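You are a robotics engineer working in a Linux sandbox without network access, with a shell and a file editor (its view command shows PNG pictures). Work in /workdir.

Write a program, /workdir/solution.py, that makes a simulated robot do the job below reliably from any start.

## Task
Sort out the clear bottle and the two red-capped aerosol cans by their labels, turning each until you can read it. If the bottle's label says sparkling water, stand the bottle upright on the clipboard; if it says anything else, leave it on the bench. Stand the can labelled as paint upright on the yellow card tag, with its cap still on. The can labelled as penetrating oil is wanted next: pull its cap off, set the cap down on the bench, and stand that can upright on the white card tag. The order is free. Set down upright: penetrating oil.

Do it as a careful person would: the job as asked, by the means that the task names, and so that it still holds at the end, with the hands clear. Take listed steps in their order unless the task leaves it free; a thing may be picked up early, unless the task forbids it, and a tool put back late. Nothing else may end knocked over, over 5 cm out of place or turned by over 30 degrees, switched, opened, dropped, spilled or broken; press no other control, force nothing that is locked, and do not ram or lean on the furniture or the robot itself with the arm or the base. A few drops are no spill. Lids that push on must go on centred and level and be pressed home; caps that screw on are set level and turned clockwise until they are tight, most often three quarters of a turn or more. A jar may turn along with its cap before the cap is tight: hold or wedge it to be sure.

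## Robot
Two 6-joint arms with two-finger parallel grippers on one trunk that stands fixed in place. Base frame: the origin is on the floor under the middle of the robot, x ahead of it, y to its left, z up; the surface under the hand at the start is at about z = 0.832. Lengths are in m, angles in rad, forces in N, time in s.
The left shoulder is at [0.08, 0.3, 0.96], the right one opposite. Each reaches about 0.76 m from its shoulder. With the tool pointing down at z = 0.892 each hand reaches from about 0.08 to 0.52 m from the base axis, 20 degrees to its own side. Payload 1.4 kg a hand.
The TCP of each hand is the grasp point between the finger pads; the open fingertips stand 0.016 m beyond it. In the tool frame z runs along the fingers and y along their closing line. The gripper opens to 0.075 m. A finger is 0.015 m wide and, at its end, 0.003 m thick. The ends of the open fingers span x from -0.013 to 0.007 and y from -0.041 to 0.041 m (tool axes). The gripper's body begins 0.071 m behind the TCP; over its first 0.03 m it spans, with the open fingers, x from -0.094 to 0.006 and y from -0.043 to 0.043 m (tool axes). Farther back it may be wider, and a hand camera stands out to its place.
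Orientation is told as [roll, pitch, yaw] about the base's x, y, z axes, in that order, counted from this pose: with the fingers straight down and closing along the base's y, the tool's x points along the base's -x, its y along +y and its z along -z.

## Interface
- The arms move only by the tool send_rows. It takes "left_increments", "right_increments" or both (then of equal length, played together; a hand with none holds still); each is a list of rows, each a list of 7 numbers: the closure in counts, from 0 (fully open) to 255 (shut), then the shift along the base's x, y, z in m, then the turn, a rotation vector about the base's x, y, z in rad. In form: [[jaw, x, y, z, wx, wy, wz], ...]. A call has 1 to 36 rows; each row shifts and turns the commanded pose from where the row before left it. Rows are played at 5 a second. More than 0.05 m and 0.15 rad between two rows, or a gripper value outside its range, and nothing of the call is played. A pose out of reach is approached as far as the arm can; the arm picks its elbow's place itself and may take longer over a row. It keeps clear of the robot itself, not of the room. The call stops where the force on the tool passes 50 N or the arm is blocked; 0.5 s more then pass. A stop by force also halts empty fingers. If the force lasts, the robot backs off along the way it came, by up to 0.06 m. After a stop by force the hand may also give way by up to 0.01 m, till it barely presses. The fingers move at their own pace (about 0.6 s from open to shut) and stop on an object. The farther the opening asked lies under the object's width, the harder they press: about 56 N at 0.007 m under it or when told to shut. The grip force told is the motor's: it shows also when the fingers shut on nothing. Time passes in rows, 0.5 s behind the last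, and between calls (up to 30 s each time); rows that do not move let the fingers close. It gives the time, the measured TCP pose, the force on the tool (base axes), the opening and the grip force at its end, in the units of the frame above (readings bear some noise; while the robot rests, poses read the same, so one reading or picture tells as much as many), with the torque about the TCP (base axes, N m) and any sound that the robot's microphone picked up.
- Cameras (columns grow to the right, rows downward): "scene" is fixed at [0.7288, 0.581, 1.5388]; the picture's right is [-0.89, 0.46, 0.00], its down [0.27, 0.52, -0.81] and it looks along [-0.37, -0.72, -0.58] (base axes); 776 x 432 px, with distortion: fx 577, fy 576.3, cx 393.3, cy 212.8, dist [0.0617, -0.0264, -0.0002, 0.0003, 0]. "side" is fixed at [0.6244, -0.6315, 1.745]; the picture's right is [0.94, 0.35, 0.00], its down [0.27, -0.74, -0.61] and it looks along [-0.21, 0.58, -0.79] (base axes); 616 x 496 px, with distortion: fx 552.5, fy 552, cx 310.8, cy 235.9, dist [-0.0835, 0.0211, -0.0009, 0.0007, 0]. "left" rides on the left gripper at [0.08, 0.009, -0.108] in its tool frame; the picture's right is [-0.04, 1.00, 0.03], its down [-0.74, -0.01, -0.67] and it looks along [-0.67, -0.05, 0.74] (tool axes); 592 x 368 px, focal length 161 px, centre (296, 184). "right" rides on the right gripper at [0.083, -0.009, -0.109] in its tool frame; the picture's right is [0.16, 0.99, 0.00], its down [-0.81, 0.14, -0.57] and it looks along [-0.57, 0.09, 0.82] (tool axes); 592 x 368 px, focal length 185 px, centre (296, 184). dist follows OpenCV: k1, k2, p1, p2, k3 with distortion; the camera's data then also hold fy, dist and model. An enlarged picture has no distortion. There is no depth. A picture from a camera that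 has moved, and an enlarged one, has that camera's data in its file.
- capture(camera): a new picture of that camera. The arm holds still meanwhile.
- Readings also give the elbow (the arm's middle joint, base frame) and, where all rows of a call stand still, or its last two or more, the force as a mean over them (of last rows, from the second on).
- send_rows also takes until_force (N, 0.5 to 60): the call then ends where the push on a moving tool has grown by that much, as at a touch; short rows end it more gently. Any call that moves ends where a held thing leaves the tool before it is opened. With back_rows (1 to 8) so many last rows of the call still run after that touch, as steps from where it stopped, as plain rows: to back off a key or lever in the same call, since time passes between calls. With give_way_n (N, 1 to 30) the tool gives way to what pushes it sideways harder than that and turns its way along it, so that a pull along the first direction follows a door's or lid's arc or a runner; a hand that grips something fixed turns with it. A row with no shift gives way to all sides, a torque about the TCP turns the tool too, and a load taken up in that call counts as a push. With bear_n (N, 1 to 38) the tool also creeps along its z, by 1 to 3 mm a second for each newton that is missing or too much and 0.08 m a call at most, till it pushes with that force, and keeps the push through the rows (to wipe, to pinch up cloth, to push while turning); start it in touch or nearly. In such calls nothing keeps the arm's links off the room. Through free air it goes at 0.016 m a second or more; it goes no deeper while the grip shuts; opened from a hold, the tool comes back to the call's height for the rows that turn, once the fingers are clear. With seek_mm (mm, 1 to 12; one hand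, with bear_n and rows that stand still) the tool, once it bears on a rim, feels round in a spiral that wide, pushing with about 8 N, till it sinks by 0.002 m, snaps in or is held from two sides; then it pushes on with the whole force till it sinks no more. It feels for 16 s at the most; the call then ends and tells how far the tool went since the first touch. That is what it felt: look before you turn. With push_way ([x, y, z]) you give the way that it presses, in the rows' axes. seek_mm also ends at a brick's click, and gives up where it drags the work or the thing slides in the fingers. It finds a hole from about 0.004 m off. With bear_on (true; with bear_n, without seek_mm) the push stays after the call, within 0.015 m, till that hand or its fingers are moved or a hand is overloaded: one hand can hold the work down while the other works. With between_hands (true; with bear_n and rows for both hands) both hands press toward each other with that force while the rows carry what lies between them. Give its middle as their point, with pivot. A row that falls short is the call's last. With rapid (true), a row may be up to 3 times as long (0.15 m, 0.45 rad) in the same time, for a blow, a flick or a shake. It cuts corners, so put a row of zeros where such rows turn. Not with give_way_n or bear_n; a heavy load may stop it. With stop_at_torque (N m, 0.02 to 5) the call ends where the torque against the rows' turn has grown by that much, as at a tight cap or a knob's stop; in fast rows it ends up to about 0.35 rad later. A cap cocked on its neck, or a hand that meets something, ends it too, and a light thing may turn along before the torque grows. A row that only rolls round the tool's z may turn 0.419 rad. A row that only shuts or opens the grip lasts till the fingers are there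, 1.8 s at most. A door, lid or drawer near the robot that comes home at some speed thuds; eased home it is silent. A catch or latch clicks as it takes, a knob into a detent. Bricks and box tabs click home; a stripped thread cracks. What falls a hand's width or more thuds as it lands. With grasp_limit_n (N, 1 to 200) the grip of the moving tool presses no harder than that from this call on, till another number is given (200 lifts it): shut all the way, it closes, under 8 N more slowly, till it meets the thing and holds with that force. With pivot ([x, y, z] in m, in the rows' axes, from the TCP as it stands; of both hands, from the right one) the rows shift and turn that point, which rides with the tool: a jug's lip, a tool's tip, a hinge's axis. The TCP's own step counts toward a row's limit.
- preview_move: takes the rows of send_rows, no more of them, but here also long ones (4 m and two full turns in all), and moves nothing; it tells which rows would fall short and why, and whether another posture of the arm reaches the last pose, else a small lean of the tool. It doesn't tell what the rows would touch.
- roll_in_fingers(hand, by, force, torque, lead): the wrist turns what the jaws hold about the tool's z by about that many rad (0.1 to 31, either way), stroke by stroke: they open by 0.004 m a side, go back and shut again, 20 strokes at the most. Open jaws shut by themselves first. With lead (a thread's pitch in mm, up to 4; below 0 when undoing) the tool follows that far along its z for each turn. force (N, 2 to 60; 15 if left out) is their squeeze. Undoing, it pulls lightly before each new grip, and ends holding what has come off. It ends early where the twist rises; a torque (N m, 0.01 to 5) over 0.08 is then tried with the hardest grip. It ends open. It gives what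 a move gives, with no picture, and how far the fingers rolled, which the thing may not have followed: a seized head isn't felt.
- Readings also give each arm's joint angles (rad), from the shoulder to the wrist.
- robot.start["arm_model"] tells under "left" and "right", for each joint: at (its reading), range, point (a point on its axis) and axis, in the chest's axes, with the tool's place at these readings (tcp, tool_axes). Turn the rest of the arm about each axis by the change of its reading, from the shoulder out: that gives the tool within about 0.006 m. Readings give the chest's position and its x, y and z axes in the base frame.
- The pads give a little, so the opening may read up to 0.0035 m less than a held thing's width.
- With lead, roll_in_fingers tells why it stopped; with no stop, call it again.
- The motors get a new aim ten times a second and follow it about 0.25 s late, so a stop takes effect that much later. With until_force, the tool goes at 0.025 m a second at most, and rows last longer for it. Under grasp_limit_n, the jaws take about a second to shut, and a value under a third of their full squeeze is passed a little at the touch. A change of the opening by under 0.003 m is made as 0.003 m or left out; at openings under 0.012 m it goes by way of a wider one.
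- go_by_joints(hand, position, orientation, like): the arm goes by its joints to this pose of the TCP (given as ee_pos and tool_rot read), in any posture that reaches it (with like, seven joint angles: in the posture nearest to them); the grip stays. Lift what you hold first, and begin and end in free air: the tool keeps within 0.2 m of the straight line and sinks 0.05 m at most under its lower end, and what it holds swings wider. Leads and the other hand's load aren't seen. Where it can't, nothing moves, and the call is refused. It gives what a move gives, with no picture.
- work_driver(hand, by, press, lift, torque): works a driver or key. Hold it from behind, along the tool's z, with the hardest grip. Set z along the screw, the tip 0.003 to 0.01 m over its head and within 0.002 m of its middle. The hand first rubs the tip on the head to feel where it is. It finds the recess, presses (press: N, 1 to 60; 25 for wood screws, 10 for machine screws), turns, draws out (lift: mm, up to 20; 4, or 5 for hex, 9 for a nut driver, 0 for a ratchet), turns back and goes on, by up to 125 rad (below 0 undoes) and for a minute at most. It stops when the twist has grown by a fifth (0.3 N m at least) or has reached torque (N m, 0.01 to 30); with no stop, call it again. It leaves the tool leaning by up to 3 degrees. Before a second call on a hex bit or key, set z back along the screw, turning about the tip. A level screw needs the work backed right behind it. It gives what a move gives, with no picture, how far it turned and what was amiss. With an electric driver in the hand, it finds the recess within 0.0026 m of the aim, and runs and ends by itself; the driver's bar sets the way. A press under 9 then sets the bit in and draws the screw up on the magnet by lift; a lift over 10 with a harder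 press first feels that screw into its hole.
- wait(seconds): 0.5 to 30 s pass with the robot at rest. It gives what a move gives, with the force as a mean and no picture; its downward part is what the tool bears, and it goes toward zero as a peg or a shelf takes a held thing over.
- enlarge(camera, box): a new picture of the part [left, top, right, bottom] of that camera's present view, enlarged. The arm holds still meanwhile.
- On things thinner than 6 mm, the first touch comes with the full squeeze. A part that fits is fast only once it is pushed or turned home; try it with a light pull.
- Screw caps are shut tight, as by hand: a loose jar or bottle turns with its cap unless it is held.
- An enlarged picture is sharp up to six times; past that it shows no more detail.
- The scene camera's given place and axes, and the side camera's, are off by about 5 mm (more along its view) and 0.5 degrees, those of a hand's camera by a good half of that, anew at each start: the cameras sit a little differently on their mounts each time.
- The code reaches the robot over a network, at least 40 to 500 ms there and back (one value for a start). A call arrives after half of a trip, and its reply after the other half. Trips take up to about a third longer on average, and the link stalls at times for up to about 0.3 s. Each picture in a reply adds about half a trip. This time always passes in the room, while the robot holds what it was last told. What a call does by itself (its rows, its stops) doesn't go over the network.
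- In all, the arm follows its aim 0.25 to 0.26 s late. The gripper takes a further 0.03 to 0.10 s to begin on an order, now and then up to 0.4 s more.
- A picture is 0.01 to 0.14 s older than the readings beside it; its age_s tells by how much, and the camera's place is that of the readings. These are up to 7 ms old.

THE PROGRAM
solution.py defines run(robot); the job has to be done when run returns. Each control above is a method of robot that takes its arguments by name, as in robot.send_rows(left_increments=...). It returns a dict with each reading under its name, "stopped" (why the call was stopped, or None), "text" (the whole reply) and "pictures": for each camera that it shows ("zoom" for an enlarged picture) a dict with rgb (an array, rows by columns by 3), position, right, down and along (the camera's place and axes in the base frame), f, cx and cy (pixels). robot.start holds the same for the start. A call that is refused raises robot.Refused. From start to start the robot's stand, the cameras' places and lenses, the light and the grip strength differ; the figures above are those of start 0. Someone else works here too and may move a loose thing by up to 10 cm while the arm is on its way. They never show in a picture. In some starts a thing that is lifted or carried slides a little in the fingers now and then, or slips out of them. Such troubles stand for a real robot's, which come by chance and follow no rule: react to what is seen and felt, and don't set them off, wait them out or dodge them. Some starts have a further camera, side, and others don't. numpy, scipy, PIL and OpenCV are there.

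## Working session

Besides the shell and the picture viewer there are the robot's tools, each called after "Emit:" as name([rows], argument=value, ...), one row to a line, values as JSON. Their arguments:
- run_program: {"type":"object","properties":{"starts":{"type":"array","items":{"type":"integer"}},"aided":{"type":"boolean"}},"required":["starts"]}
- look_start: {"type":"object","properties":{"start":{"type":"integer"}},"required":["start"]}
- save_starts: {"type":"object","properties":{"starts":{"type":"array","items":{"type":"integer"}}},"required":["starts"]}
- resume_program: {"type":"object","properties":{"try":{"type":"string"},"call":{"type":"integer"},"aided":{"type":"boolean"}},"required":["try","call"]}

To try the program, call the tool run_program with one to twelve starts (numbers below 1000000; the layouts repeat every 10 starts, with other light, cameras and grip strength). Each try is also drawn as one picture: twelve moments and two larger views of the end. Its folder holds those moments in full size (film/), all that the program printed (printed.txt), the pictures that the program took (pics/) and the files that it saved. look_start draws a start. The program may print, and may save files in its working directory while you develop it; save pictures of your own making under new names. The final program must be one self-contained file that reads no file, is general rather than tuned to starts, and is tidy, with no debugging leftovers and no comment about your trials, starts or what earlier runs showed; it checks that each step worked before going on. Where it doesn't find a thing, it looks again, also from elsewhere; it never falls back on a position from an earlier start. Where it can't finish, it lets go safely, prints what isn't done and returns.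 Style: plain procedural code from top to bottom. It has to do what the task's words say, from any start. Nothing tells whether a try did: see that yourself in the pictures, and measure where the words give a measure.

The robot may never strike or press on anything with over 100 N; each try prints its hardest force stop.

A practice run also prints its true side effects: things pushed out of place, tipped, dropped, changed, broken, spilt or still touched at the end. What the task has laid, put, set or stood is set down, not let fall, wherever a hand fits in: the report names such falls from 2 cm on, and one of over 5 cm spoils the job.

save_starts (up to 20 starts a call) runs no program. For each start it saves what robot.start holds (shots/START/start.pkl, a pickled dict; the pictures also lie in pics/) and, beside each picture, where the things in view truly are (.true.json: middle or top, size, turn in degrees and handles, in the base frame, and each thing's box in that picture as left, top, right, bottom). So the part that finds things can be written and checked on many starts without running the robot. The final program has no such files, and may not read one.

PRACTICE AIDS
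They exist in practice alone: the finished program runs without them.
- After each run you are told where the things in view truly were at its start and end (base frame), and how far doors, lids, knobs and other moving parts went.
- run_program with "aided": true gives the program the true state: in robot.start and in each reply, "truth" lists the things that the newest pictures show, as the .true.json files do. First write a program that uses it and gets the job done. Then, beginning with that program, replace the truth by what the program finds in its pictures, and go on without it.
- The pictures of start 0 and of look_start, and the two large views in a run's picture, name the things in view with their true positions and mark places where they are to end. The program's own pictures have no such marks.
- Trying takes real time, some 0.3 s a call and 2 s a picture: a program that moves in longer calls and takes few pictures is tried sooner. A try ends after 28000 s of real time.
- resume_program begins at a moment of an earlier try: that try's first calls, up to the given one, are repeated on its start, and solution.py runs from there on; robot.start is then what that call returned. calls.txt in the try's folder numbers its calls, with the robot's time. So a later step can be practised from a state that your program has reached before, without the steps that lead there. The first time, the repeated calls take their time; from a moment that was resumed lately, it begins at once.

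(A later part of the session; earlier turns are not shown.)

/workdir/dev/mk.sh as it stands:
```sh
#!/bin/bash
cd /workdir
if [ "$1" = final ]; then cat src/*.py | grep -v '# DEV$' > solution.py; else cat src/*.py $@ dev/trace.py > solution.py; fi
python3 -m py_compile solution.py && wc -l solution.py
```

View /workdir/view/a.png

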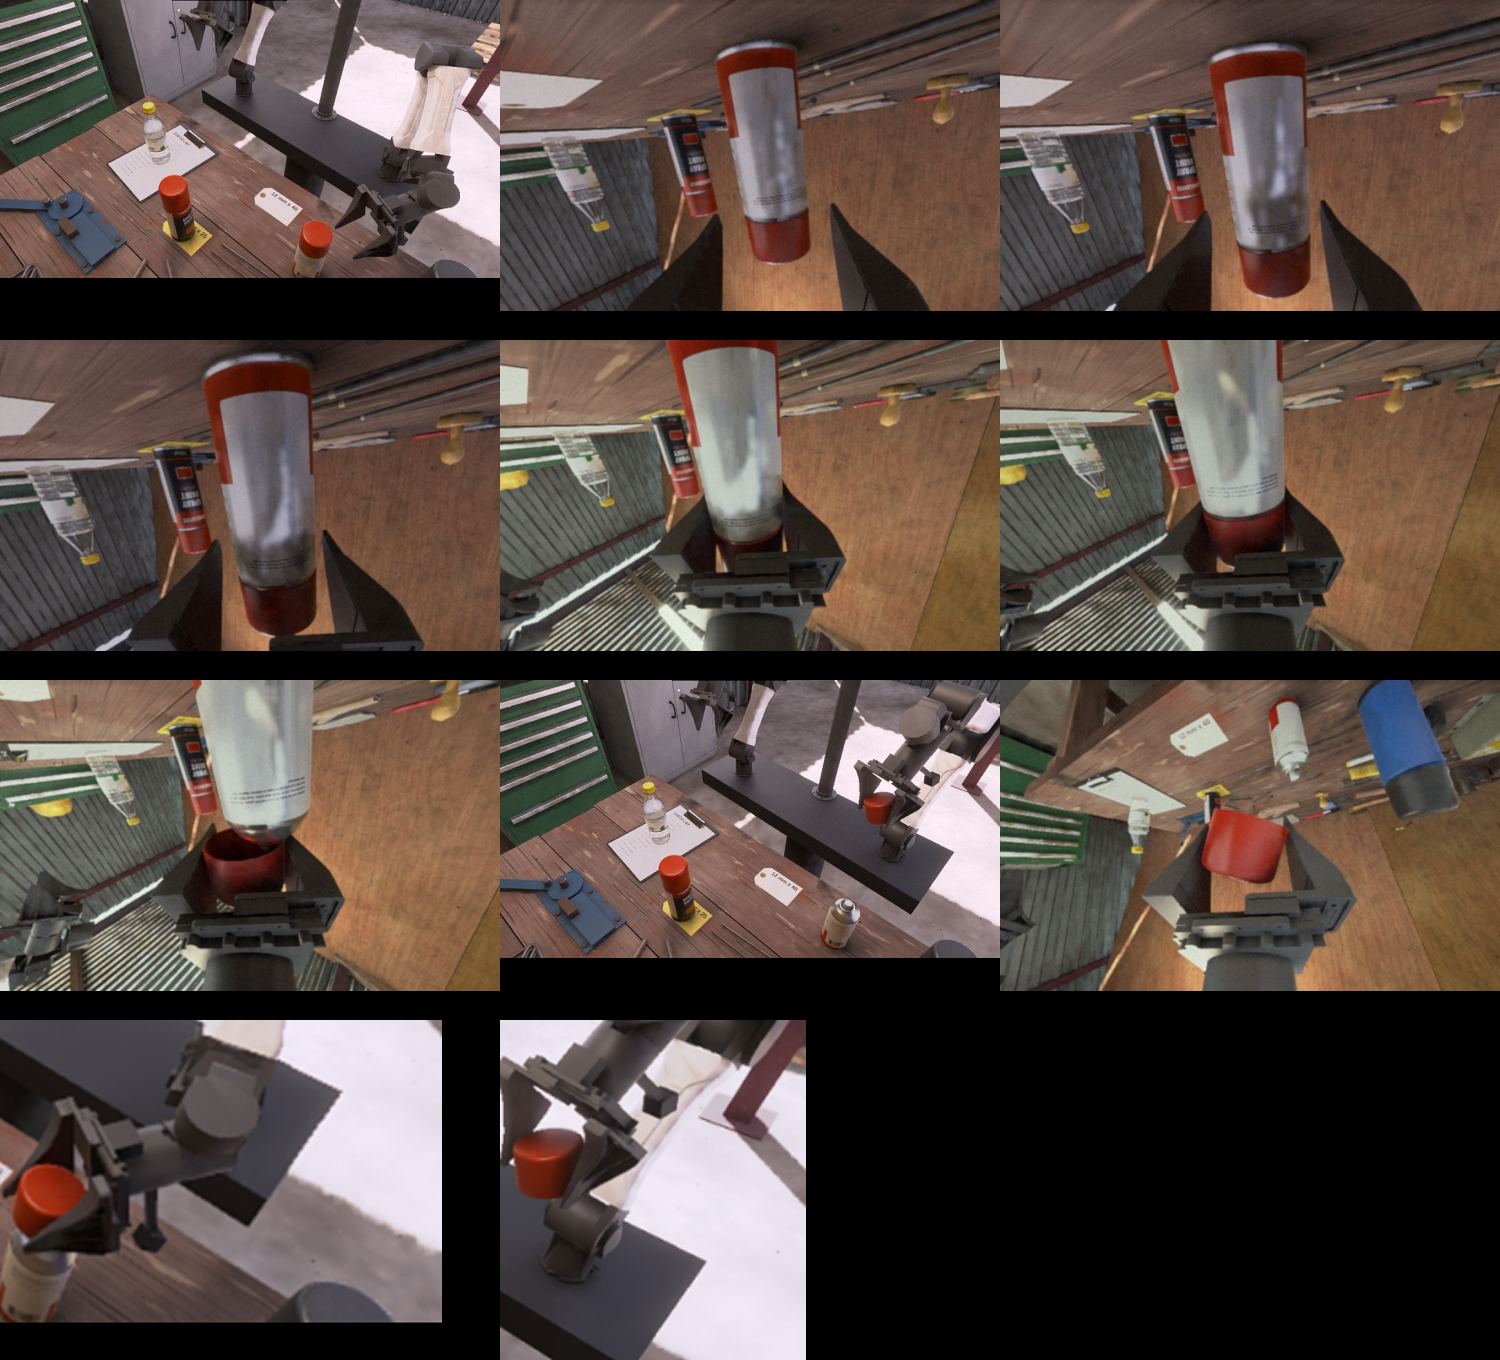

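```bash
cd /workdir; cat > dev/x_short.py <<'E'

_survey0=survey
def survey(cell,needed,every_camera=False):
    found=_survey0(cell,needed,every_camera)
    if any(t['name'] not in found for t in needed if 'shapes' in t): raise KeyboardInterrupt
    return found
_run0=run
def run(robot):
    try: _run0(robot)
    except KeyboardInterrupt: print('Only a test: cut short')
E
dev/mk.sh dev/x_short.py
```

```text
1460 solution.py
```

Emit:
run_program(starts=[3655], aided=true)

```text
start 3655: the program ran to its end; ended at 688 s after 477 calls; force stops 1, the hardest at 82 N; side effects: tag was pushed out of place; picture: runs/023_start3655/film.png
truly, at the start (base frame, m): water bottle middle [0.444, -0.048, 0.938], turned -5.0 degrees; clipboard middle [0.482, -0.255, 0.84], turned 87.0 degrees; spray can middle [0.497, 0.143, 0.921], turned -166.0 degrees; bundle tag middle [0.605, 0.004, 0.832], turned 93.0 degrees; penetrating oil can middle [0.468, 0.295, 0.912], turned -12.0 degrees; bundle tag middle [0.369, 0.123, 0.832], turned 93.0 degrees; lid middle [0.468, 0.295, 0.984], turned -12.0 degrees; thin straight rod inner bend middle [0.532, 0.309, 0.835], turned to -0.0 degrees (shut 0.0, open 50.0); thin straight rod middle bend middle [0.534, 0.297, 0.835], turned to -0.0 degrees (shut 0.0, open 50.0); thin straight rod outer bend middle [0.535, 0.286, 0.835], turned to 0.0 degrees (shut 0.0, open 50.0); thin straight rod middle [0.519, 0.405, 0.835], turned 8.0 degrees; vacuum flask middle [0.436, 0.514, 0.958], turned 96.0 degrees; thin straight rod leg middle [0.549, 0.189, 0.835], turned to 0.0 degrees (shut 0.0, open 50.0); rusty thin straight rod middle [0.56, 0.403, 0.835], turned 6.0 degrees; lid middle [0.497, 0.142, 1.004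], turned -166.0 degrees; lid middle [0.444, -0.048, 1.042], turned -5.0 degrees
truly, at the end (base frame, m): water bottle middle [0.487, -0.256, 0.942], turned -7.0 degrees; clipboard middle [0.482, -0.255, 0.84], turned 87.0 degrees; spray can middle [0.602, -0.003, 0.922], turned -165.0 degrees; bundle tag middle [0.605, 0.004, 0.832], turned 93.0 degrees; penetrating oil can middle [0.314, 0.03, 0.913], turned -29.0 degrees; bundle tag middle [0.318, 0.032, 0.832], turned 71.0 degrees; lid middle [0.487, -0.256, 1.045], turned -7.0 degrees; flask cup middle [0.436, 0.514, 1.064], turned 96.0 degrees; vacuum flask middle [0.436, 0.514, 0.958], turned 96.0 degrees; lid middle [0.49, 0.15, 0.854], turned 10.0 degrees; thin straight rod inner bend middle [0.532, 0.309, 0.835], turned to -0.0 degrees (shut 0.0, open 50.0); thin straight rod middle bend middle [0.534, 0.297, 0.835], turned to -0.0 degrees (shut 0.0, open 50.0); thin straight rod outer bend middle [0.535, 0.286, 0.835], turned to 0.0 degrees (shut 0.0, open 50.0); thin straight rod middle [0.519, 0.405, 0.835], turned 8.0 degrees; thin straight rod leg middle [0.549, 0.189, 0.835], turned to 0.0 degrees (shut 0.0, open 50.0); rusty thin straight rod middle [0.56, 0.403, 0.835], turned 6.0 degrees
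truly, parts that move: thin straight rod inner bend turns from 0 (shut) to 50 (open) degrees: -0 at the start, -0 to -0 on the way, -0 at the end; thin straight rod middle bend turns from 0 (shut) to 50 (open) degrees: -0 at the start, -0 to -0 on the way, -0 at the end; thin straight rod outer bend turns from 0 (shut) to 50 (open) degrees: 0 at the start, 0 to 0 on the way, 0 at the end; thin straight rod leg turns from 0 (shut) to 50 (open) degrees: 0 at the start, 0 to 0 on the way, 0 at the end; rusty thin straight rod middle bend turns from 0 (shut) to 50 (open) degrees: -0 at the start, -0 to -0 on the way, -0 at the end; rusty thin straight rod inner bend turns from 0 (shut) to 50 (open) degrees: -0 at the start, -0 to -0 on the way, -0 at the end; rusty thin straight rod outer bend turns from 0 (shut) to 50 (open) degrees: -0 at the start, -0 to -0 on the way, -0 at the end; rusty thin straight rod leg turns from 0 (shut) to 50 (open) degrees: -0 at the start, -0 to -0 on the way, -0 at the end
Trouble: stopped in row 5 (left hand): the arm was blocked (hand on something outside); the commanded pose is 
Trouble in letting go: stopped in row 1 (left hand): the force on the tool passed its limit at 82 N (the readi
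```

```bash
cd /workdir; f=runs/023_start3655/trace.txt; grep -nE "^(seat|survey|carry|uncap|Trouble|Only|hover|movecap|Nothing|slide)" $f | sed -E "s/'flask': \[[^]]*\], //; s/\} \{.*//; s/'//g" | cut -c1-200 | awk '/slide/{printf "%s/%s ", $2,$4; next} {print}'
```

```text
4:seat [ 0.0024  0.0008 -0.0006] 0.3445749801067277
8:seat [ 0.0027 -0.001  -0.0008] 0.4791831620937099
64:survey {clipboard: [0.488, -0.25], one can: [0.499, 0.145], the bottle: [0.446, -0.044], the other can: [0.471, 0.298], white tag: [0.369, 0.126], yellow tag: [0.604, 0.005]
126:survey {clipboard: [0.485, -0.25], one can: [0.496, 0.146], the bottle: [0.443, -0.043], the other can: [0.468, 0.299], white tag: [0.366, 0.126], yellow tag: [0.601, 0.005]
127:carry the bottle left 3 [[443.0, -43.0, -60.0], [440.0, -140.0, -60.0], [485.0, -250.0, -60.0]]
0.0/0.97 0.0/0.93 0.0/0.93 0.0/0.92 0.0/0.90 0.0/0.84 200:hover [[-2.0, 6.0, 0.0], [-4.0, -6.0, 0.0]]
224:survey {clipboard: [0.485, -0.25], one can: [0.496, 0.146], the bottle: [0.483, -0.255], the other can: [0.468, 0.299], white tag: [0.366, 0.126], yellow tag: [0.601, 0.005]
225:carry one can left 3 [[496.0, 146.0, 0.0], [540.0, 60.0, 0.0], [601.0, 5.0, 0.0]]
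0.0/0.96 0.0/0.96 47.3/0.29 302:survey {clipboard: [0.485, -0.25], one can: [0.516, 0.082], the bottle: [0.483, -0.255], the other can: [0.468, 0.299], white tag: [0.366, 0.126], yellow tag: [0.601, 0.005]
303:carry one can left 2 [[516.0, 82.0, -30.0], [560.0, 40.0, -30.0], [601.0, 5.0, -30.0]]
0.0/0.98 0.0/0.97 0.0/0.95 362:hover [[-3.0, 1.0, 0.0], [-3.0, -2.0, 0.0]]
385:survey {clipboard: [0.485, -0.25], one can: [0.599, -0.0], the bottle: [0.483, -0.255], the other can: [0.468, 0.299], white tag: [0.366, 0.126], yellow tag: [0.601, 0.005]
386:carry the other can left 5 [[468.0, 299.0, -30.0], [420.0, 200.0, -40.0], [366.0, 126.0, -60.0]]
0.5/0.42 0.5/0.40 0.5/0.40 0.5/0.42 0.5/0.41 0.5/0.41 451:hover [[21.0, 23.0, 0.0], [-1.0, -30.0, 0.0]]
458:Trouble: stopped in row 5 (left hand): the arm was blocked (hand on something outside); the commanded pose is now the measured one
467:Trouble in letting go: stopped in row 1 (left hand): the force on the tool passed its limit at 82 N (the readings are from after the stop); the commanded pose is now the measured one
486:survey {clipboard: [0.485, -0.25], one can: [0.599, -0.0], the bottle: [0.483, -0.255], the other can: [0.442, 0.106], white tag: [0.324, 0.039], yellow tag: [0.601, 0.005]
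487:carry the other can right 2 [[442.0, 106.0, 70.0], [380.0, 60.0, 70.0], [324.0, 39.0, 70.0]]
0.0/0.98 48.5/0.35 572:survey {clipboard: [0.485, -0.25], one can: [0.599, -0.0], the bottle: [0.483, -0.255], the other can: [0.405, 0.084], white tag: [0.313, 0.032], yellow tag: [0.601, 0.005]
573:carry the other can right 2 [[405.0, 84.0, 70.0], [360.0, 40.0, 70.0], [313.0, 32.0, 70.0]]
36.0/0.45 654:survey {clipboard: [0.485, -0.25], one can: [0.599, -0.0], the bottle: [0.483, -0.255], the other can: [0.405, 0.086], white tag: [0.312, 0.032], yellow tag: [0.601, 0.005]
655:carry the other can right 2 [[405.0, 86.0, 70.0], [360.0, 40.0, 70.0], [312.0, 32.0, 70.0]]
0.0/0.97 0.0/0.97 0.0/0.97 713:hover [[-2.0, -2.0, 0.0]]
736:survey {clipboard: [0.485, -0.25], one can: [0.599, -0.0], the bottle: [0.483, -0.255], the other can: [0.31, 0.033], white tag: [0.312, 0.032], yellow tag: [0.601, 0.005]
750:survey {clipboard: [0.485, -0.25], one can: [0.599, -0.0], the bottle: [0.483, -0.255], the other can: [0.31, 0.033], white tag: [0.312, 0.032], yellow tag: [0.601, 0.005]
751:uncap right 9 [  80. -100.] 5 [ 0.4924  0.1551  0.8561 -1.2217  0.8   ]
871:survey {clipboard: [0.485, -0.25], one can: [0.599, -0.0], the bottle: [0.483, -0.255], the other can: [0.313, 0.035], white tag: [0.312, 0.032], yellow tag: [0.601, 0.005]
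887:survey {clipboard: [0.485, -0.25], one can: [0.599, -0.0], the bottle: [0.483, -0.255], the cap: [0.488, 0.154], the other can: [0.313, 0.035], white tag: [0.312, 0.032], yellow tag: [0.601, 0.005
903:survey {clipboard: [0.485, -0.25], one can: [0.599, -0.0], the bottle: [0.483, -0.255], the cap: [0.488, 0.154], the other can: [0.313, 0.035], white tag: [0.312, 0.032], yellow tag: [0.601, 0.005
```

View /workdir/runs/023_start3655/film.png

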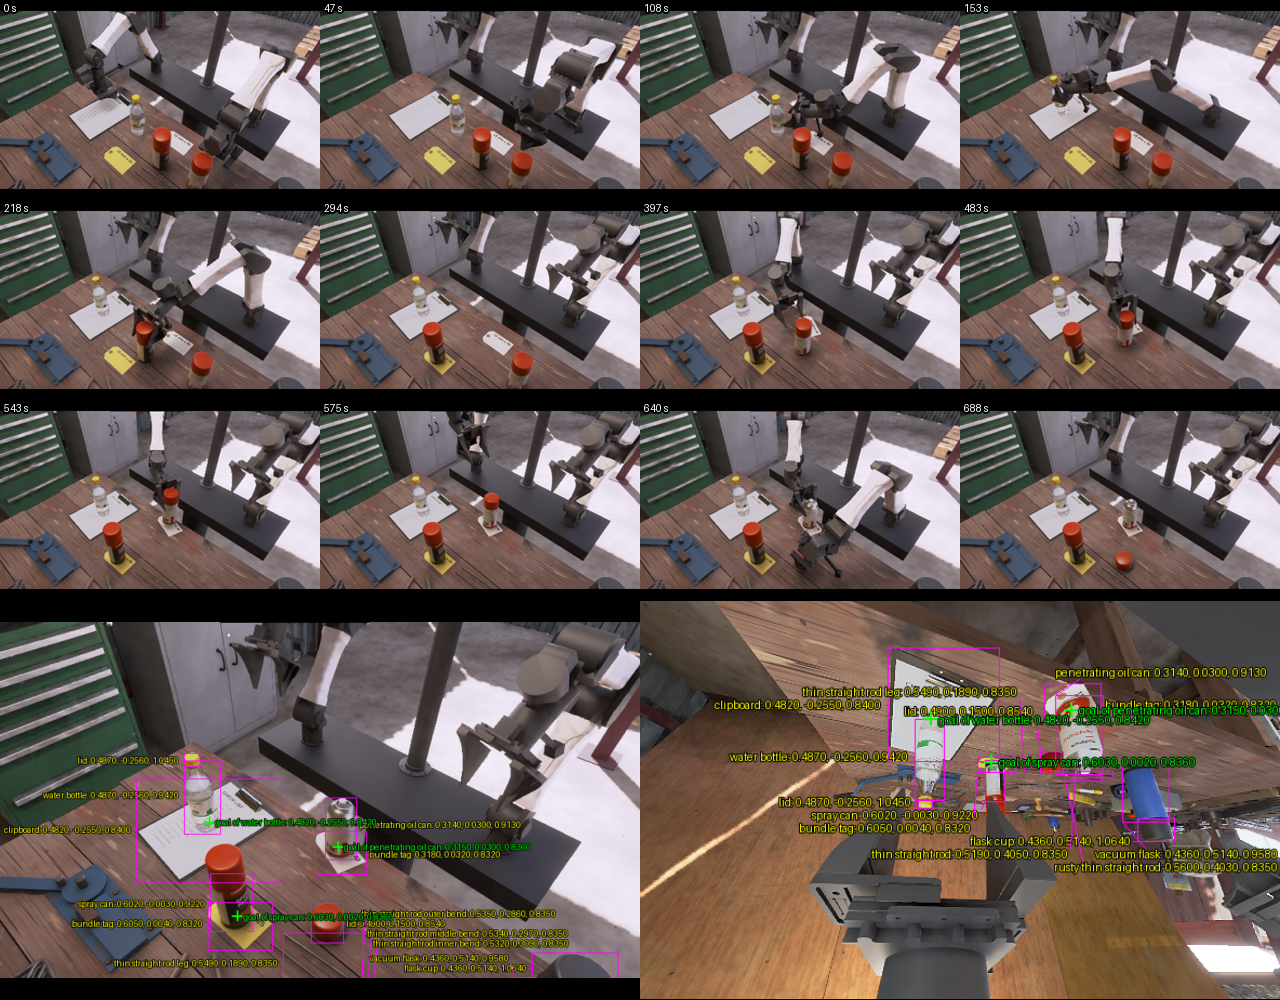

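```bash
cd /workdir; cp dev/final_v2.py solution.py; f=runs/023_start3655/trace.txt; (sed -n '262,284p;425,470p;528,548p;615,632p' $f) | grep -vE "capture|enlarge|^fit|^flat" | cut -c1-125
```

```text
  #120 t193 l d27,0,6 p464,145,120.3 r0,15.1,-0.4 L0.0 F-6,3,-0 g75.1 grasp<carry   
  #122 t196 l d35,1,-3 p499,145,120.4 r0,15.1,-0.7 L0.0 F-5,1,-0 g75.1 grasp<carry   
  #123 t198 l d0,0,0 p499,145,120.5 r0,15.4,-0.6 L0.0 F-4,2,1 g64.3 set_jaws<grasp   
  #125 t200 l d5,-2,14 p500,145,121.2 r0,15.3,-0.5 L1.6 F-3,1,-2 g64.3 bear<lift   
  #126 t202 l d2,-1,7 p501,145,121.4 r0,15.2,-0.5 L2.4 F-3,0,1 g64.3 bear<lift   
  #127 t203 l d2,-1,7 p501,145,124.1 r0,14.5,-0.8 L3.2 F-1,1,-2 g64.3 bear<lift   
  #128 t204 l d2,-1,7 p504,145,128.5 r0,13.7,-1.1 L4.0 F0,-1,-2 g64.3 bear<lift   
  #129 t206 l d-5,1,20 p501,145,146.0 r0,15.4,-0.1 L4.0 F-0,0,-5 g64.3 lift<carry   
slide 0.0 likeness 0.96
  #131 t208 l d-1,-25,2 p500,122,156.5 r0,14.3,-0.2 L4.0 F-6,5,-3 g64.3 carry<stand_in_places   
slide 0.0 likeness 0.96
  #133 t211 l d22,-43,-7 p525,81,167.8 r1,13.0,-1.7 L4.0 F-3,3,1 g63.2 carry<stand_in_places   
slide 47.3 likeness 0.29
  #135 t214 l d-9,4,-38 p527,79,166.2 r1,13.7,-1.2 L0.0 F-3,2,6 g63.2 bear<set_down   
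  #136 t215 l d-2,1,-6 p527,79,165.8 r1,13.7,-1.1 L-0.7 F-3,2,7 g63.2 bear<set_down   
  #137 t216 l d3,-1,9 p528,79,166.6 r1,13.3,-1.0 L0.3 F-3,1,6 g63.0 bear<set_down   
  #138 t218 l d0,0,0 p524,79,142.9 r0,17.1,1.1 L0.3 F0,0,1 g75.1 set_jaws<let_go   
  #213 t326 l d5,0,11 p469,298,100.8 r-30,15.8,-0.3 L1.6 F-1,-0,-3 g64.6 bear<lift   
  #214 t327 l d2,0,5 p469,298,101.2 r-30,15.8,-0.3 L2.4 F-1,0,-3 g64.6 bear<lift   
  #215 t329 l d2,0,5 p474,300,109.3 r-30,14.4,0.6 L3.2 F1,-0,1 g64.3 bear<lift   
  #216 t331 l d-5,-2,19 p474,297,138.1 r-30,14.0,1.7 L3.2 F2,2,-2 g63.5 lift<carry  pop 
slide 0.5 likeness 0.42
  #218 t334 l d-32,-19,-13 p450,279,136.8 r-37,14.6,1.9 L3.2 F4,1,-2 g63.5 carry<stand_in_places   
slide 0.5 likeness 0.40
  #220 t336 l d-28,-40,-8 p425,241,135.6 r-40,13.8,1.3 L3.2 F2,2,2 g63.5 carry<stand_in_places   
slide 0.5 likeness 0.40
  #222 t339 l d-11,-43,-5 p417,200,135.5 r-41,13.8,0.2 L3.2 F3,2,2 g63.5 carry<stand_in_places   
slide 0.5 likeness 0.42
  #224 t341 l d-35,-40,-8 p387,154,135.1 r-49,14.4,0.7 L3.2 F3,2,4 g63.5 carry<stand_in_places   
slide 0.5 likeness 0.41
  #226 t344 l d-21,-29,-9 p368,124,134.9 r-60,14.8,2.2 L3.2 F-4,2,7 g63.5 carry<stand_in_places   
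slide 0.5 likeness 0.41
hover [[21.0, 23.0, 0.0], [-1.0, -30.0, 0.0]]
  #230 t347 l d-12,5,-28 p377,116,134.0 r-62,11.4,3.6 L3.2 F-0,1,15 g63.5 carry<stand_in_places  snap 
  #231 t349 l d0,0,-31 p384,110,128.6 r-64,7.4,2.3 L3.2 F-4,2,21 g63.4 set_down<let_go   
  #232 t351 l d0,0,-25 p393,104,125.7 r-66,4.1,2.6 L3.2 F-6,1,28 g63.5 set_down<let_go   
  #233 t352 l d0,0,-22 p406,101,125.1 r-66,0.8,4.4 L3.2 F-8,-0,36 g63.4 set_down<let_go   
  #234 t354 l d0,0,-21 p421,99,123.8 r-66,-1.5,4.6 L3.2 F-11,-2,42 g63.4 set_down<let_go   
  #235 t356 l d-6,1,-22 p431,97,138.2 r-65,-4.9,6.3 L-0.7 F-4,1,3 g63.0 bear<set_down stopped in row 5 (left hand): the arm w
Trouble: stopped in row 5 (left hand): the arm was blocked (hand on something outside); the commanded pose is now the measure
  #237 t359 l d0,0,-34 p446,94,135.7 r-64,-7.0,3.3 L0.0 F-1,-0,22 g62.8 set_down<let_go   
  #238 t360 l d0,0,-31 p450,95,134.5 r-64,-7.1,2.2 L0.0 F1,-2,25 g62.8 set_down<let_go   SHORT
  #239 t362 l d0,0,-30 p451,94,133.9 r-64,-7.1,1.5 L0.0 F-1,-1,26 g62.8 set_down<let_go   SHORT
  #240 t363 l d0,0,-29 p454,94,130.1 r-64,-6.9,1.1 L0.0 F-2,-1,30 g62.8 set_down<let_go   SHORT
  #241 t364 l d-1,0,-4 p454,94,128.0 r-64,-6.8,0.8 L-0.7 F-1,-2,30 g62.8 bear<set_down   
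  #242 t366 l d-1,0,-4 p456,93,129.6 r-64,-6.9,0.9 L-1.4 F1,-0,27 g62.8 bear<set_down   
  #243 t367 l d1,0,6 p456,93,132.1 r-64,-7.1,1.2 L-0.4 F-0,-2,28 g62.8 bear<set_down   
  #244 t368 l d0,0,0 p452,94,112.0 r-64,-5.2,-0.6 L-0.4 F1,-0,-1 g74.9 set_jaws<let_go stopped in row 1 (left hand): the forc
Trouble in letting go: stopped in row 1 (left hand): the force on the tool passed its limit at 82 N (the readings are from af
  #246 t371 l d-1,0,-4 p452,94,111.1 r-64,-5.0,-0.6 L-0.7 F0,-0,-1 g74.9 bear<set_down   
  #247 t372 l d2,0,6 p453,95,110.8 r-64,-4.6,-0.4 L0.3 F-1,0,2 g74.9 bear<set_down   
  #248 t374 l d-37,77,20 p443,116,115.9 r-64,-4.2,-0.2 L0.0 F4,-1,-2 g74.9 let_go<attempt   SHORT
  #277 t414 r d2,2,8 p446,110,106.2 r70,15.4,-0.3 L2.4 F-2,-3,-2 g64.4 bear<lift   
  #278 t415 r d1,1,8 p446,111,108.0 r70,14.9,-0.6 L3.2 F-1,-2,-3 g64.4 bear<lift   
  #279 t417 r d1,1,8 p447,112,111.4 r70,14.2,-1.0 L4.0 F-1,-2,-3 g64.4 bear<lift   
  #280 t418 r d1,1,9 p448,113,115.5 r70,13.3,-1.5 L4.8 F1,0,-2 g64.4 bear<lift   
  #281 t420 r d-3,-4,17 p445,111,133.6 r71,14.5,-0.5 L4.8 F0,1,-6 g64.4 lift<carry   
slide 0.0 likeness 0.98
  #283 t423 r d-44,-31,-5 p410,86,157.1 r70,11.9,-1.8 L4.8 F3,2,0 g63.7 carry<stand_in_places   
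slide 48.5 likeness 0.35
  #285 t425 r d-7,-7,-49 p410,86,154.8 r70,12.2,-1.3 L0.0 F-2,-2,4 g63.7 bear<set_down   
  #286 t427 r d-1,-1,-7 p410,86,154.5 r70,12.4,-1.3 L-0.7 F-2,-3,4 g63.7 bear<set_down   
  #287 t428 r d2,2,10 p410,86,154.8 r70,12.3,-1.2 L0.3 F-1,-1,4 g63.7 bear<set_down   
  #288 t430 r d0,0,0 p405,81,131.3 r70,16.4,1.0 L0.3 F0,-1,2 g74.9 set_jaws<let_go   
  #289 t432 r d-27,-73,20 p374,10,136.4 r70,18.6,1.7 L0.0 F4,3,1 g74.9 let_go<carry   
  #290 t435 r d0,0,179 p370,9,320.1 r70,16.0,-0.9 L0.0 F-3,-0,-4 g74.9 travel<park   
  #291 t438 r d-130,-279,-30 p239,-268,292.4 r14,51.8,0.8 L0.0 F0,3,-3 g74.9 travel<park   
  #324 t476 r d1,2,8 p407,87,106.8 r70,14.8,-0.9 L3.2 F-2,-3,-3 g64.8 bear<lift   
  #325 t478 r d1,1,8 p408,89,111.9 r70,13.8,-1.5 L4.0 F-0,-1,-3 g64.8 bear<lift   
  #326 t479 r d-3,-3,20 p408,92,143.6 r70,13.1,-1.2 L4.0 F0,-1,-4 g65.5 lift<carry   
slide 36.0 likeness 0.45
  #328 t482 r d-7,-7,-40 p409,91,142.2 r70,13.4,-0.6 L0.0 F-3,-2,2 g63.7 bear<set_down   
  #329 t483 r d-1,-2,-7 p410,91,142.2 r70,13.6,-0.5 L-0.7 F-3,-2,1 g63.7 bear<set_down   
  #330 t485 r d2,2,10 p409,92,142.4 r70,13.6,-0.6 L0.3 F-4,-2,2 g63.7 bear<set_down   
  #331 t487 r d0,0,0 p407,90,133.9 r70,15.3,0.4 L0.3 F-1,-2,2 g74.7 set_jaws<let_go   
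  #332 t489 r d-28,-78,20 p379,13,142.0 r70,16.8,1.3 L0.0 F2,3,-1 g74.7 let_go<carry   
  #333 t492 r d0,0,176 p374,16,322.7 r70,15.3,-0.8 L0.0 F-1,0,-3 g74.7 travel<park   
  #334 t495 r d-134,-286,-33 p245,-271,294.5 r14,51.4,0.9 L0.0 F-0,1,-1 g74.7 travel<park   
```

```bash
cd /workdir; cat runs/0{1,2}*_start*/trace.txt 2>/dev/null | grep "^slide" | awk '{b=int($4*20)/20; k=($2>3||$2<-3)?"moved":"still"; c[b" "k]++} END{for(x in c) print x, c[x]}' | sort -n | tr '\n' ';'; echo; for d in runs/0{1,2}*_start*; do [ -f $d/trace.txt ] && grep "^slide" $d/trace.txt | awk -v d=$d '{ if($4<0.6||$2>3) s=s" "$2"/"$4} END{if(s) print d, s}'; done | cut -c1-260
```

```text
0.25 moved 1;0.35 moved 2;0.4 still 6;0.45 moved 2;0.5 moved 4;0.5 still 1;0.55 moved 3;0.55 still 4;0.6 moved 1;0.6 still 15;0.65 moved 1;0.65 still 30;0.7 still 51;0.75 still 41;0.8 still 63;0.85 still 136;0.9 still 323;0.95 still 373;
runs/016_start71  1.0/0.59 1.0/0.58 1.0/0.57 0.5/0.56 0.5/0.53
runs/016_start72  16.0/0.68
runs/016_start74  7.0/0.53 7.0/0.58 6.5/0.61
runs/021_start90  5.0/0.49 5.0/0.50 5.0/0.51 5.0/0.54 5.0/0.55 45.0/0.38 17.5/0.56
runs/023_start3655  47.3/0.29 0.5/0.42 0.5/0.40 0.5/0.40 0.5/0.42 0.5/0.41 0.5/0.41 48.5/0.35 36.0/0.45
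```

```bash
cd /workdir && ls src dev && wc -l src/*.py && cat src/70_handle.py
```

```text
dev:
40_before.py
base.py
cu.py
e1.py
e2.py
e3.py
e4.py
ed.py
final_v1.py
final_v2.py
fits.pkl
fl.pkl
fl.py
fl2.py
fl3.py
fl4.py
fl5.pkl
fl5.py
fx.pkl
hs.py
lib.py
mk.sh
nm.py
ov.py
re1.py
sd.py
seat.py
seat2.py
sheet.py
t1.py
t10.py
t11.py
t12.py
t2.py
t3.py
t4.py
t5.py
t6.py
t7.py
t8.py
t9.py
tl.py
trace.py
uc.py
x_drop.py
x_edge.py
x_look.py
x_moved.py
x_noside.py
x_short.py

src:
10_geom.py
20_fit.py
30_move.py
40_survey.py
50_label.py
60_plan.py
70_handle.py
80_job.py
  143 src/10_geom.py
  210 src/20_fit.py
  179 src/30_move.py
  222 src/40_survey.py
   77 src/50_label.py
  191 src/60_plan.py
  205 src/70_handle.py
  182 src/80_job.py
 1409 total


# ---------------------------------------------------------------- handling things

def require(condition, otherwise):
    if not condition:
        raise RuntimeError(otherwise)


def check_unmoved(cell):
    """Raises where something shows at a new spot or is gone from plain view, but only once for the same sight."""
    camera = cell["fixed"][0]
    seen = scan(cell, camera)
    for name, now in seen.items():
        item = named(cell, name)
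        sightings = item.setdefault("sightings", [])
        if now["clear"] and item["at"] is not None:
            if dist([item["at"]] + sightings, now["at"]).min() > 0.01 + item["within"]:
                sightings.append(now["at"])
                raise RuntimeError(name + " seems to have moved")
    (centres, radii), eye = arm_balls(cell), lens(cell, camera)["position"]
    for thing in containers(cell):
        if thing["name"] not in seen and thing["camera"] == camera and not thing.get("missed"):
            sight = np.linspace(thing["at"] + np.outer([0.02, 0.1, 0.18], UP), eye, 40)
            thing["missed"] = np.min(np.linalg.norm(sight[..., None, :] - centres, axis=-1) - radii) > 0.03
            require(not thing["missed"], thing["name"] + " is no longer seen where it was")


def grasp(cell, hand, thing, pose, squeeze):
    """Comes down behind the thing, goes in round it under the hand's camera, and shuts the fingers on it."""
    behind = shifted(pose, back=STANDOFF, up=0.01)
    travel(cell, hand, overhead(cell, hand, behind))
    check_unmoved(cell)
    cell["nearby"][hand] = thing
    move(cell, hand, behind, 0.12)
    check_unmoved(cell)
    fit = measure(cell, hand, [thing["shape"]], thing["at"], 0.04, 0.04, strictness=0.7)
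    require(fit, thing["name"] + " isn't before the hand")
    align_hand(cell, hand, fit, thing["at"])
    for back in (0.055, 0.032):
        move(cell, hand, shifted(pose, back=back), 0.05)
        fit = measure(cell, hand, [thing["shape"]], thing["at"], 0.012, 0.008, 0.03, strictness=0.6)
        require(fit, thing["name"] + " isn't before the hand")
        cell["offset"][hand] = cell["offset"][hand] + thing["at"] - foot_at_height(cell, hand, fit, thing["at"][2])
    move(cell, hand, shifted(pose, back=-0.002), 0.05)
    require(dist(pose_of(cell, hand), pose) < 0.01, "the hand didn't get round " + thing["name"])
    set_jaws(cell, hand, SHUT, grasp_limit_n=squeeze)
    require(0.045 < gap(cell, hand) < 0.072, "the fingers missed " + thing["name"])
    cell["grip"][hand] = {"floor": pose_of(cell, hand)[2], "slid": 0.0, "picture": None, "way": []}


def look_for_slide(cell, hand):
    """How far the held container has slid down in the fingers, by its look in the hand's camera then and now."""
    grip, thing = cell["grip"][hand], cell["nearby"][hand]
    fit, height = {"foot": thing["at"], "axis": UP, "shape": thing["shape"]}, thing["shape"]["grip"]
    sheets = [unrolled(dict(grip["picture"], rgb=pic["rgb"]), fit, height - 0.11, height + 0.045, 0.0005)
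              for pic in (grip["picture"], picture(cell, hand))]
    then, now = [np.tanh(cv2.Sobel(cv2.GaussianBlur(np.log(np.float32(sheet) + 20), (0, 0), 2), -1, 0, 1))
                 for sheet in sheets]
    _, likeness, _, (_, row) = cv2.minMaxLoc(cv2.matchTemplate(now[:, 15:-15], then[10:180, 25:-25],
                                                               cv2.TM_CCOEFF_NORMED))
    grip["slid"] = 0.0005 * (row - 10) if likeness > 0.3 else pose_of(cell, hand)[2] - grip["floor"]
    print("slide %.1f likeness %.2f" % (grip["slid"] * 1e3, likeness))  # DEV
    return grip["slid"]


def look_from_outside(cell, hand):
    """Corrects the hand's place by where the fixed cameras see the container that it holds."""
    grip, thing, pose = cell["grip"][hand], cell["nearby"][hand], pose_of(cell, hand)
    foot = np.r_[pose[:2], cell["bench"] + pose[2] - grip["floor"] - grip["slid"]]
    errors = [foot_at_height(cell, camera, fit, foot[2]) - foot for camera in cell["fixed"]
              if (fit := measure(cell, camera, [thing["shape"]], foot, 0.02, 0.02, strictness=0.85))]
    print("hover", np.round(np.array(errors) * 1e3).tolist())  # DEV
    if errors:
        cell["offset"][hand] = cell["offset"][hand] + np.mean(errors, 0)


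def lift(cell, hand):
    """Takes the weight over bit by bit, so that the soft arm neither tilts nor drags the thing, and raises it."""
    start = pose_of(cell, hand)
    cell["grip"][hand]["picture"] = picture(cell, hand)
    for load in np.arange(1.6, 14, 0.8):
        bear(cell, **{hand: load})
        if pose_of(cell, hand)[2] > start[2] + 0.007:
            break
    for _ in range(4):
        move(cell, hand, shifted(start, up=LIFT), 0.06)
        if pose_of(cell, hand)[2] > start[2] + LIFT / 2:
            return
    raise RuntimeError(cell["nearby"][hand]["name"] + " didn't come up")


def set_down(cell, hand):
    """Lowers what the hand holds until it sinks no more. Tells whether the bench has taken its weight."""
    grip, weight = cell["grip"][hand], cell["load"][hand]
    for _ in range(4):
        pose = pose_of(cell, hand)
        above = pose[2] - grip["floor"] - grip["slid"]
        if above > 0.012:
            move(cell, hand, shifted(pose, up=0.004 - above), 0.06)
        elif cell["load"][hand]:
            bear(cell, **{hand: 0})
    for load in np.arange(-0.7, -5, -0.7):
        height = pose_of(cell, hand)[2]
        if height < grip["floor"] - 0.02 and grip["way"]:
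            bear(cell, **{hand: weight})
            return False
        bear(cell, **{hand: load})
        if pose_of(cell, hand)[2] > height - 0.0012:
            break
    bear(cell, **{hand: load + 1})
    return True


def let_go(cell, hand):
    """Sets down what the hand holds, opens it, backs away from the thing as far as there's room, and parks."""
    thing, grip = cell["nearby"][hand], cell["grip"][hand]
    if grip:
        while gap(cell, hand) > 0.045 and not set_down(cell, hand):
            print("Nothing bears", thing["name"], "there, so it goes back the way it came.")
            while grip["way"]:
                move(cell, hand, grip["way"].pop(), 0.08)
        thing["at"] = np.r_[pose_of(cell, hand)[:2], cell["bench"]]
    if cell["jaw"][hand] != OPEN:
        set_jaws(cell, hand, OPEN)
    cell["grip"][hand], cell["nearby"][hand], cell["load"][hand] = None, None, 0
    if thing is not None:
        pose = pose_of(cell, hand)
        way = np.linspace(pose, shifted(pose, back=max(STANDOFF - dist(pose, thing["at"]), 0), up=0.02), 7)
        free = np.cumprod(hazard(cell, hand, way[1:], thing) < hazard(cell, hand, pose, thing) + TOO_RISKY / 2)
        move(cell, hand, way[free.sum()], 0.06)
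    park(cell, hand)


def carry(cell, plan):
    """Carries a container low and leg by leg. One that slides far in the fingers is set down for a new grip."""
    hand, thing, path = plan["hand"], plan["thing"], plan["path"]
    require(plan["cost"] < TOO_RISKY, "there is no safe way for " + thing["name"])
    print("carry", thing["name"], hand, round(plan["cost"]), np.round(path[[0, len(path) // 2, -1]][:, [0, 1, 3]] * [1000, 1000, 57.3]).tolist())  # DEV
    grasp(cell, hand, thing, path[0], thing["shape"]["squeeze"])
    lift(cell, hand)
    for pose, height in [(pose, LIFT) for pose in legs_of(path)] + [(path[-1], 0.008)]:
        cell["grip"][hand]["way"].append(pose_of(cell, hand))
        slid = look_for_slide(cell, hand)
        if slid > 0.012 and outside_bench(cell, pose_of(cell, hand)) < 0.045:
            break
        if height < LIFT:
            look_from_outside(cell, hand)
        move(cell, hand, shifted(pose, up=cell["grip"][hand]["floor"] + slid + height - pose[2]), 0.08)
    let_go(cell, hand)


def pull_apart(cell, holder, puller):
    """One hand pulls up ever harder while the other holds down as hard, until the cap comes away."""
    start = pose_of(cell, puller)
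    apart = start[2] - pose_of(cell, holder)[2]
    for force in np.arange(1.5, 26, 1.5):
        bear(cell, **{puller: force, holder: -force})
        if pose_of(cell, puller)[2] - pose_of(cell, holder)[2] > apart + 0.007:
            cell["load"][puller] = 0
            for rise in (CAP_RISE / 2, CAP_RISE):
                move(cell, puller, shifted(start, back=0.002, up=rise), 0.08)
            return
    bear(cell, left=0, right=0)
    raise RuntimeError("the cap doesn't come off")


def put_cap(cell, hand, cap, spot):
    move(cell, hand, shifted(spot, up=LIFT), 0.1)
    require(gap(cell, hand) > 0.045, "the cap has left the fingers")
    let_go(cell, hand)
    cap["put at"] = cap["at"]


def uncap(cell, can, cap, plan):
    """One hand holds the can where it stands; the other pulls the cap off, brings it low and sets it down."""
    holder, puller, shape = plan["holder"], other_hand(plan["holder"]), can["shape"]
    cap.update(shape=shape["cap"], shapes=[], at=None)
    _, past, beside = cap_way(plan["pull"], shape)
    cost, spot = plan_cap_spot(cell, puller, cap, beside, plan["hold"])
    print("uncap", holder, round(plan["cost"]), np.degrees([plan["hold"][3], plan["pull"][3]]), round(cost), spot)  # DEV
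    require(max(plan["cost"], cost) < TOO_RISKY, "there is no room to pull the cap off and set it down")
    grasp(cell, holder, can, plan["hold"], shape["squeeze"])
    grasp(cell, puller, can, plan["pull"], cap["shape"]["squeeze"])
    can["shapes"] = [shape["bare"], shape]
    pull_apart(cell, holder, puller)
    HOOK(cell, "cap above", puller)  # DEV
    for ease in (1.0, 0.8, 0.6):
        if dist(pose_of(cell, puller), can["at"]) < 0.088:
            move(cell, puller, past * [1, 1, 1, ease, 1], 0.18)
    cell["nearby"][puller] = cap
    cell["grip"][puller]["floor"] -= shape["height"] - cap["shape"]["height"]
    HOOK(cell, "cap beside", puller)  # DEV
    move(cell, puller, beside, 0.12)
    put_cap(cell, puller, cap, spot)
    can.update(shape=shape["bare"], shapes=[shape["bare"]])
    let_go(cell, holder)


def move_cap(cell, cap, plan):
    print("movecap", plan)  # DEV
    require(plan["cost"] < TOO_RISKY, "there is no room to take the cap up")
    grasp(cell, plan["hand"], cap, plan["take"], cap["shape"]["squeeze"])
    move(cell, plan["hand"], shifted(plan["take"], up=LIFT), 0.06)
    put_cap(cell, plan["hand"], cap, plan["spot"])
```

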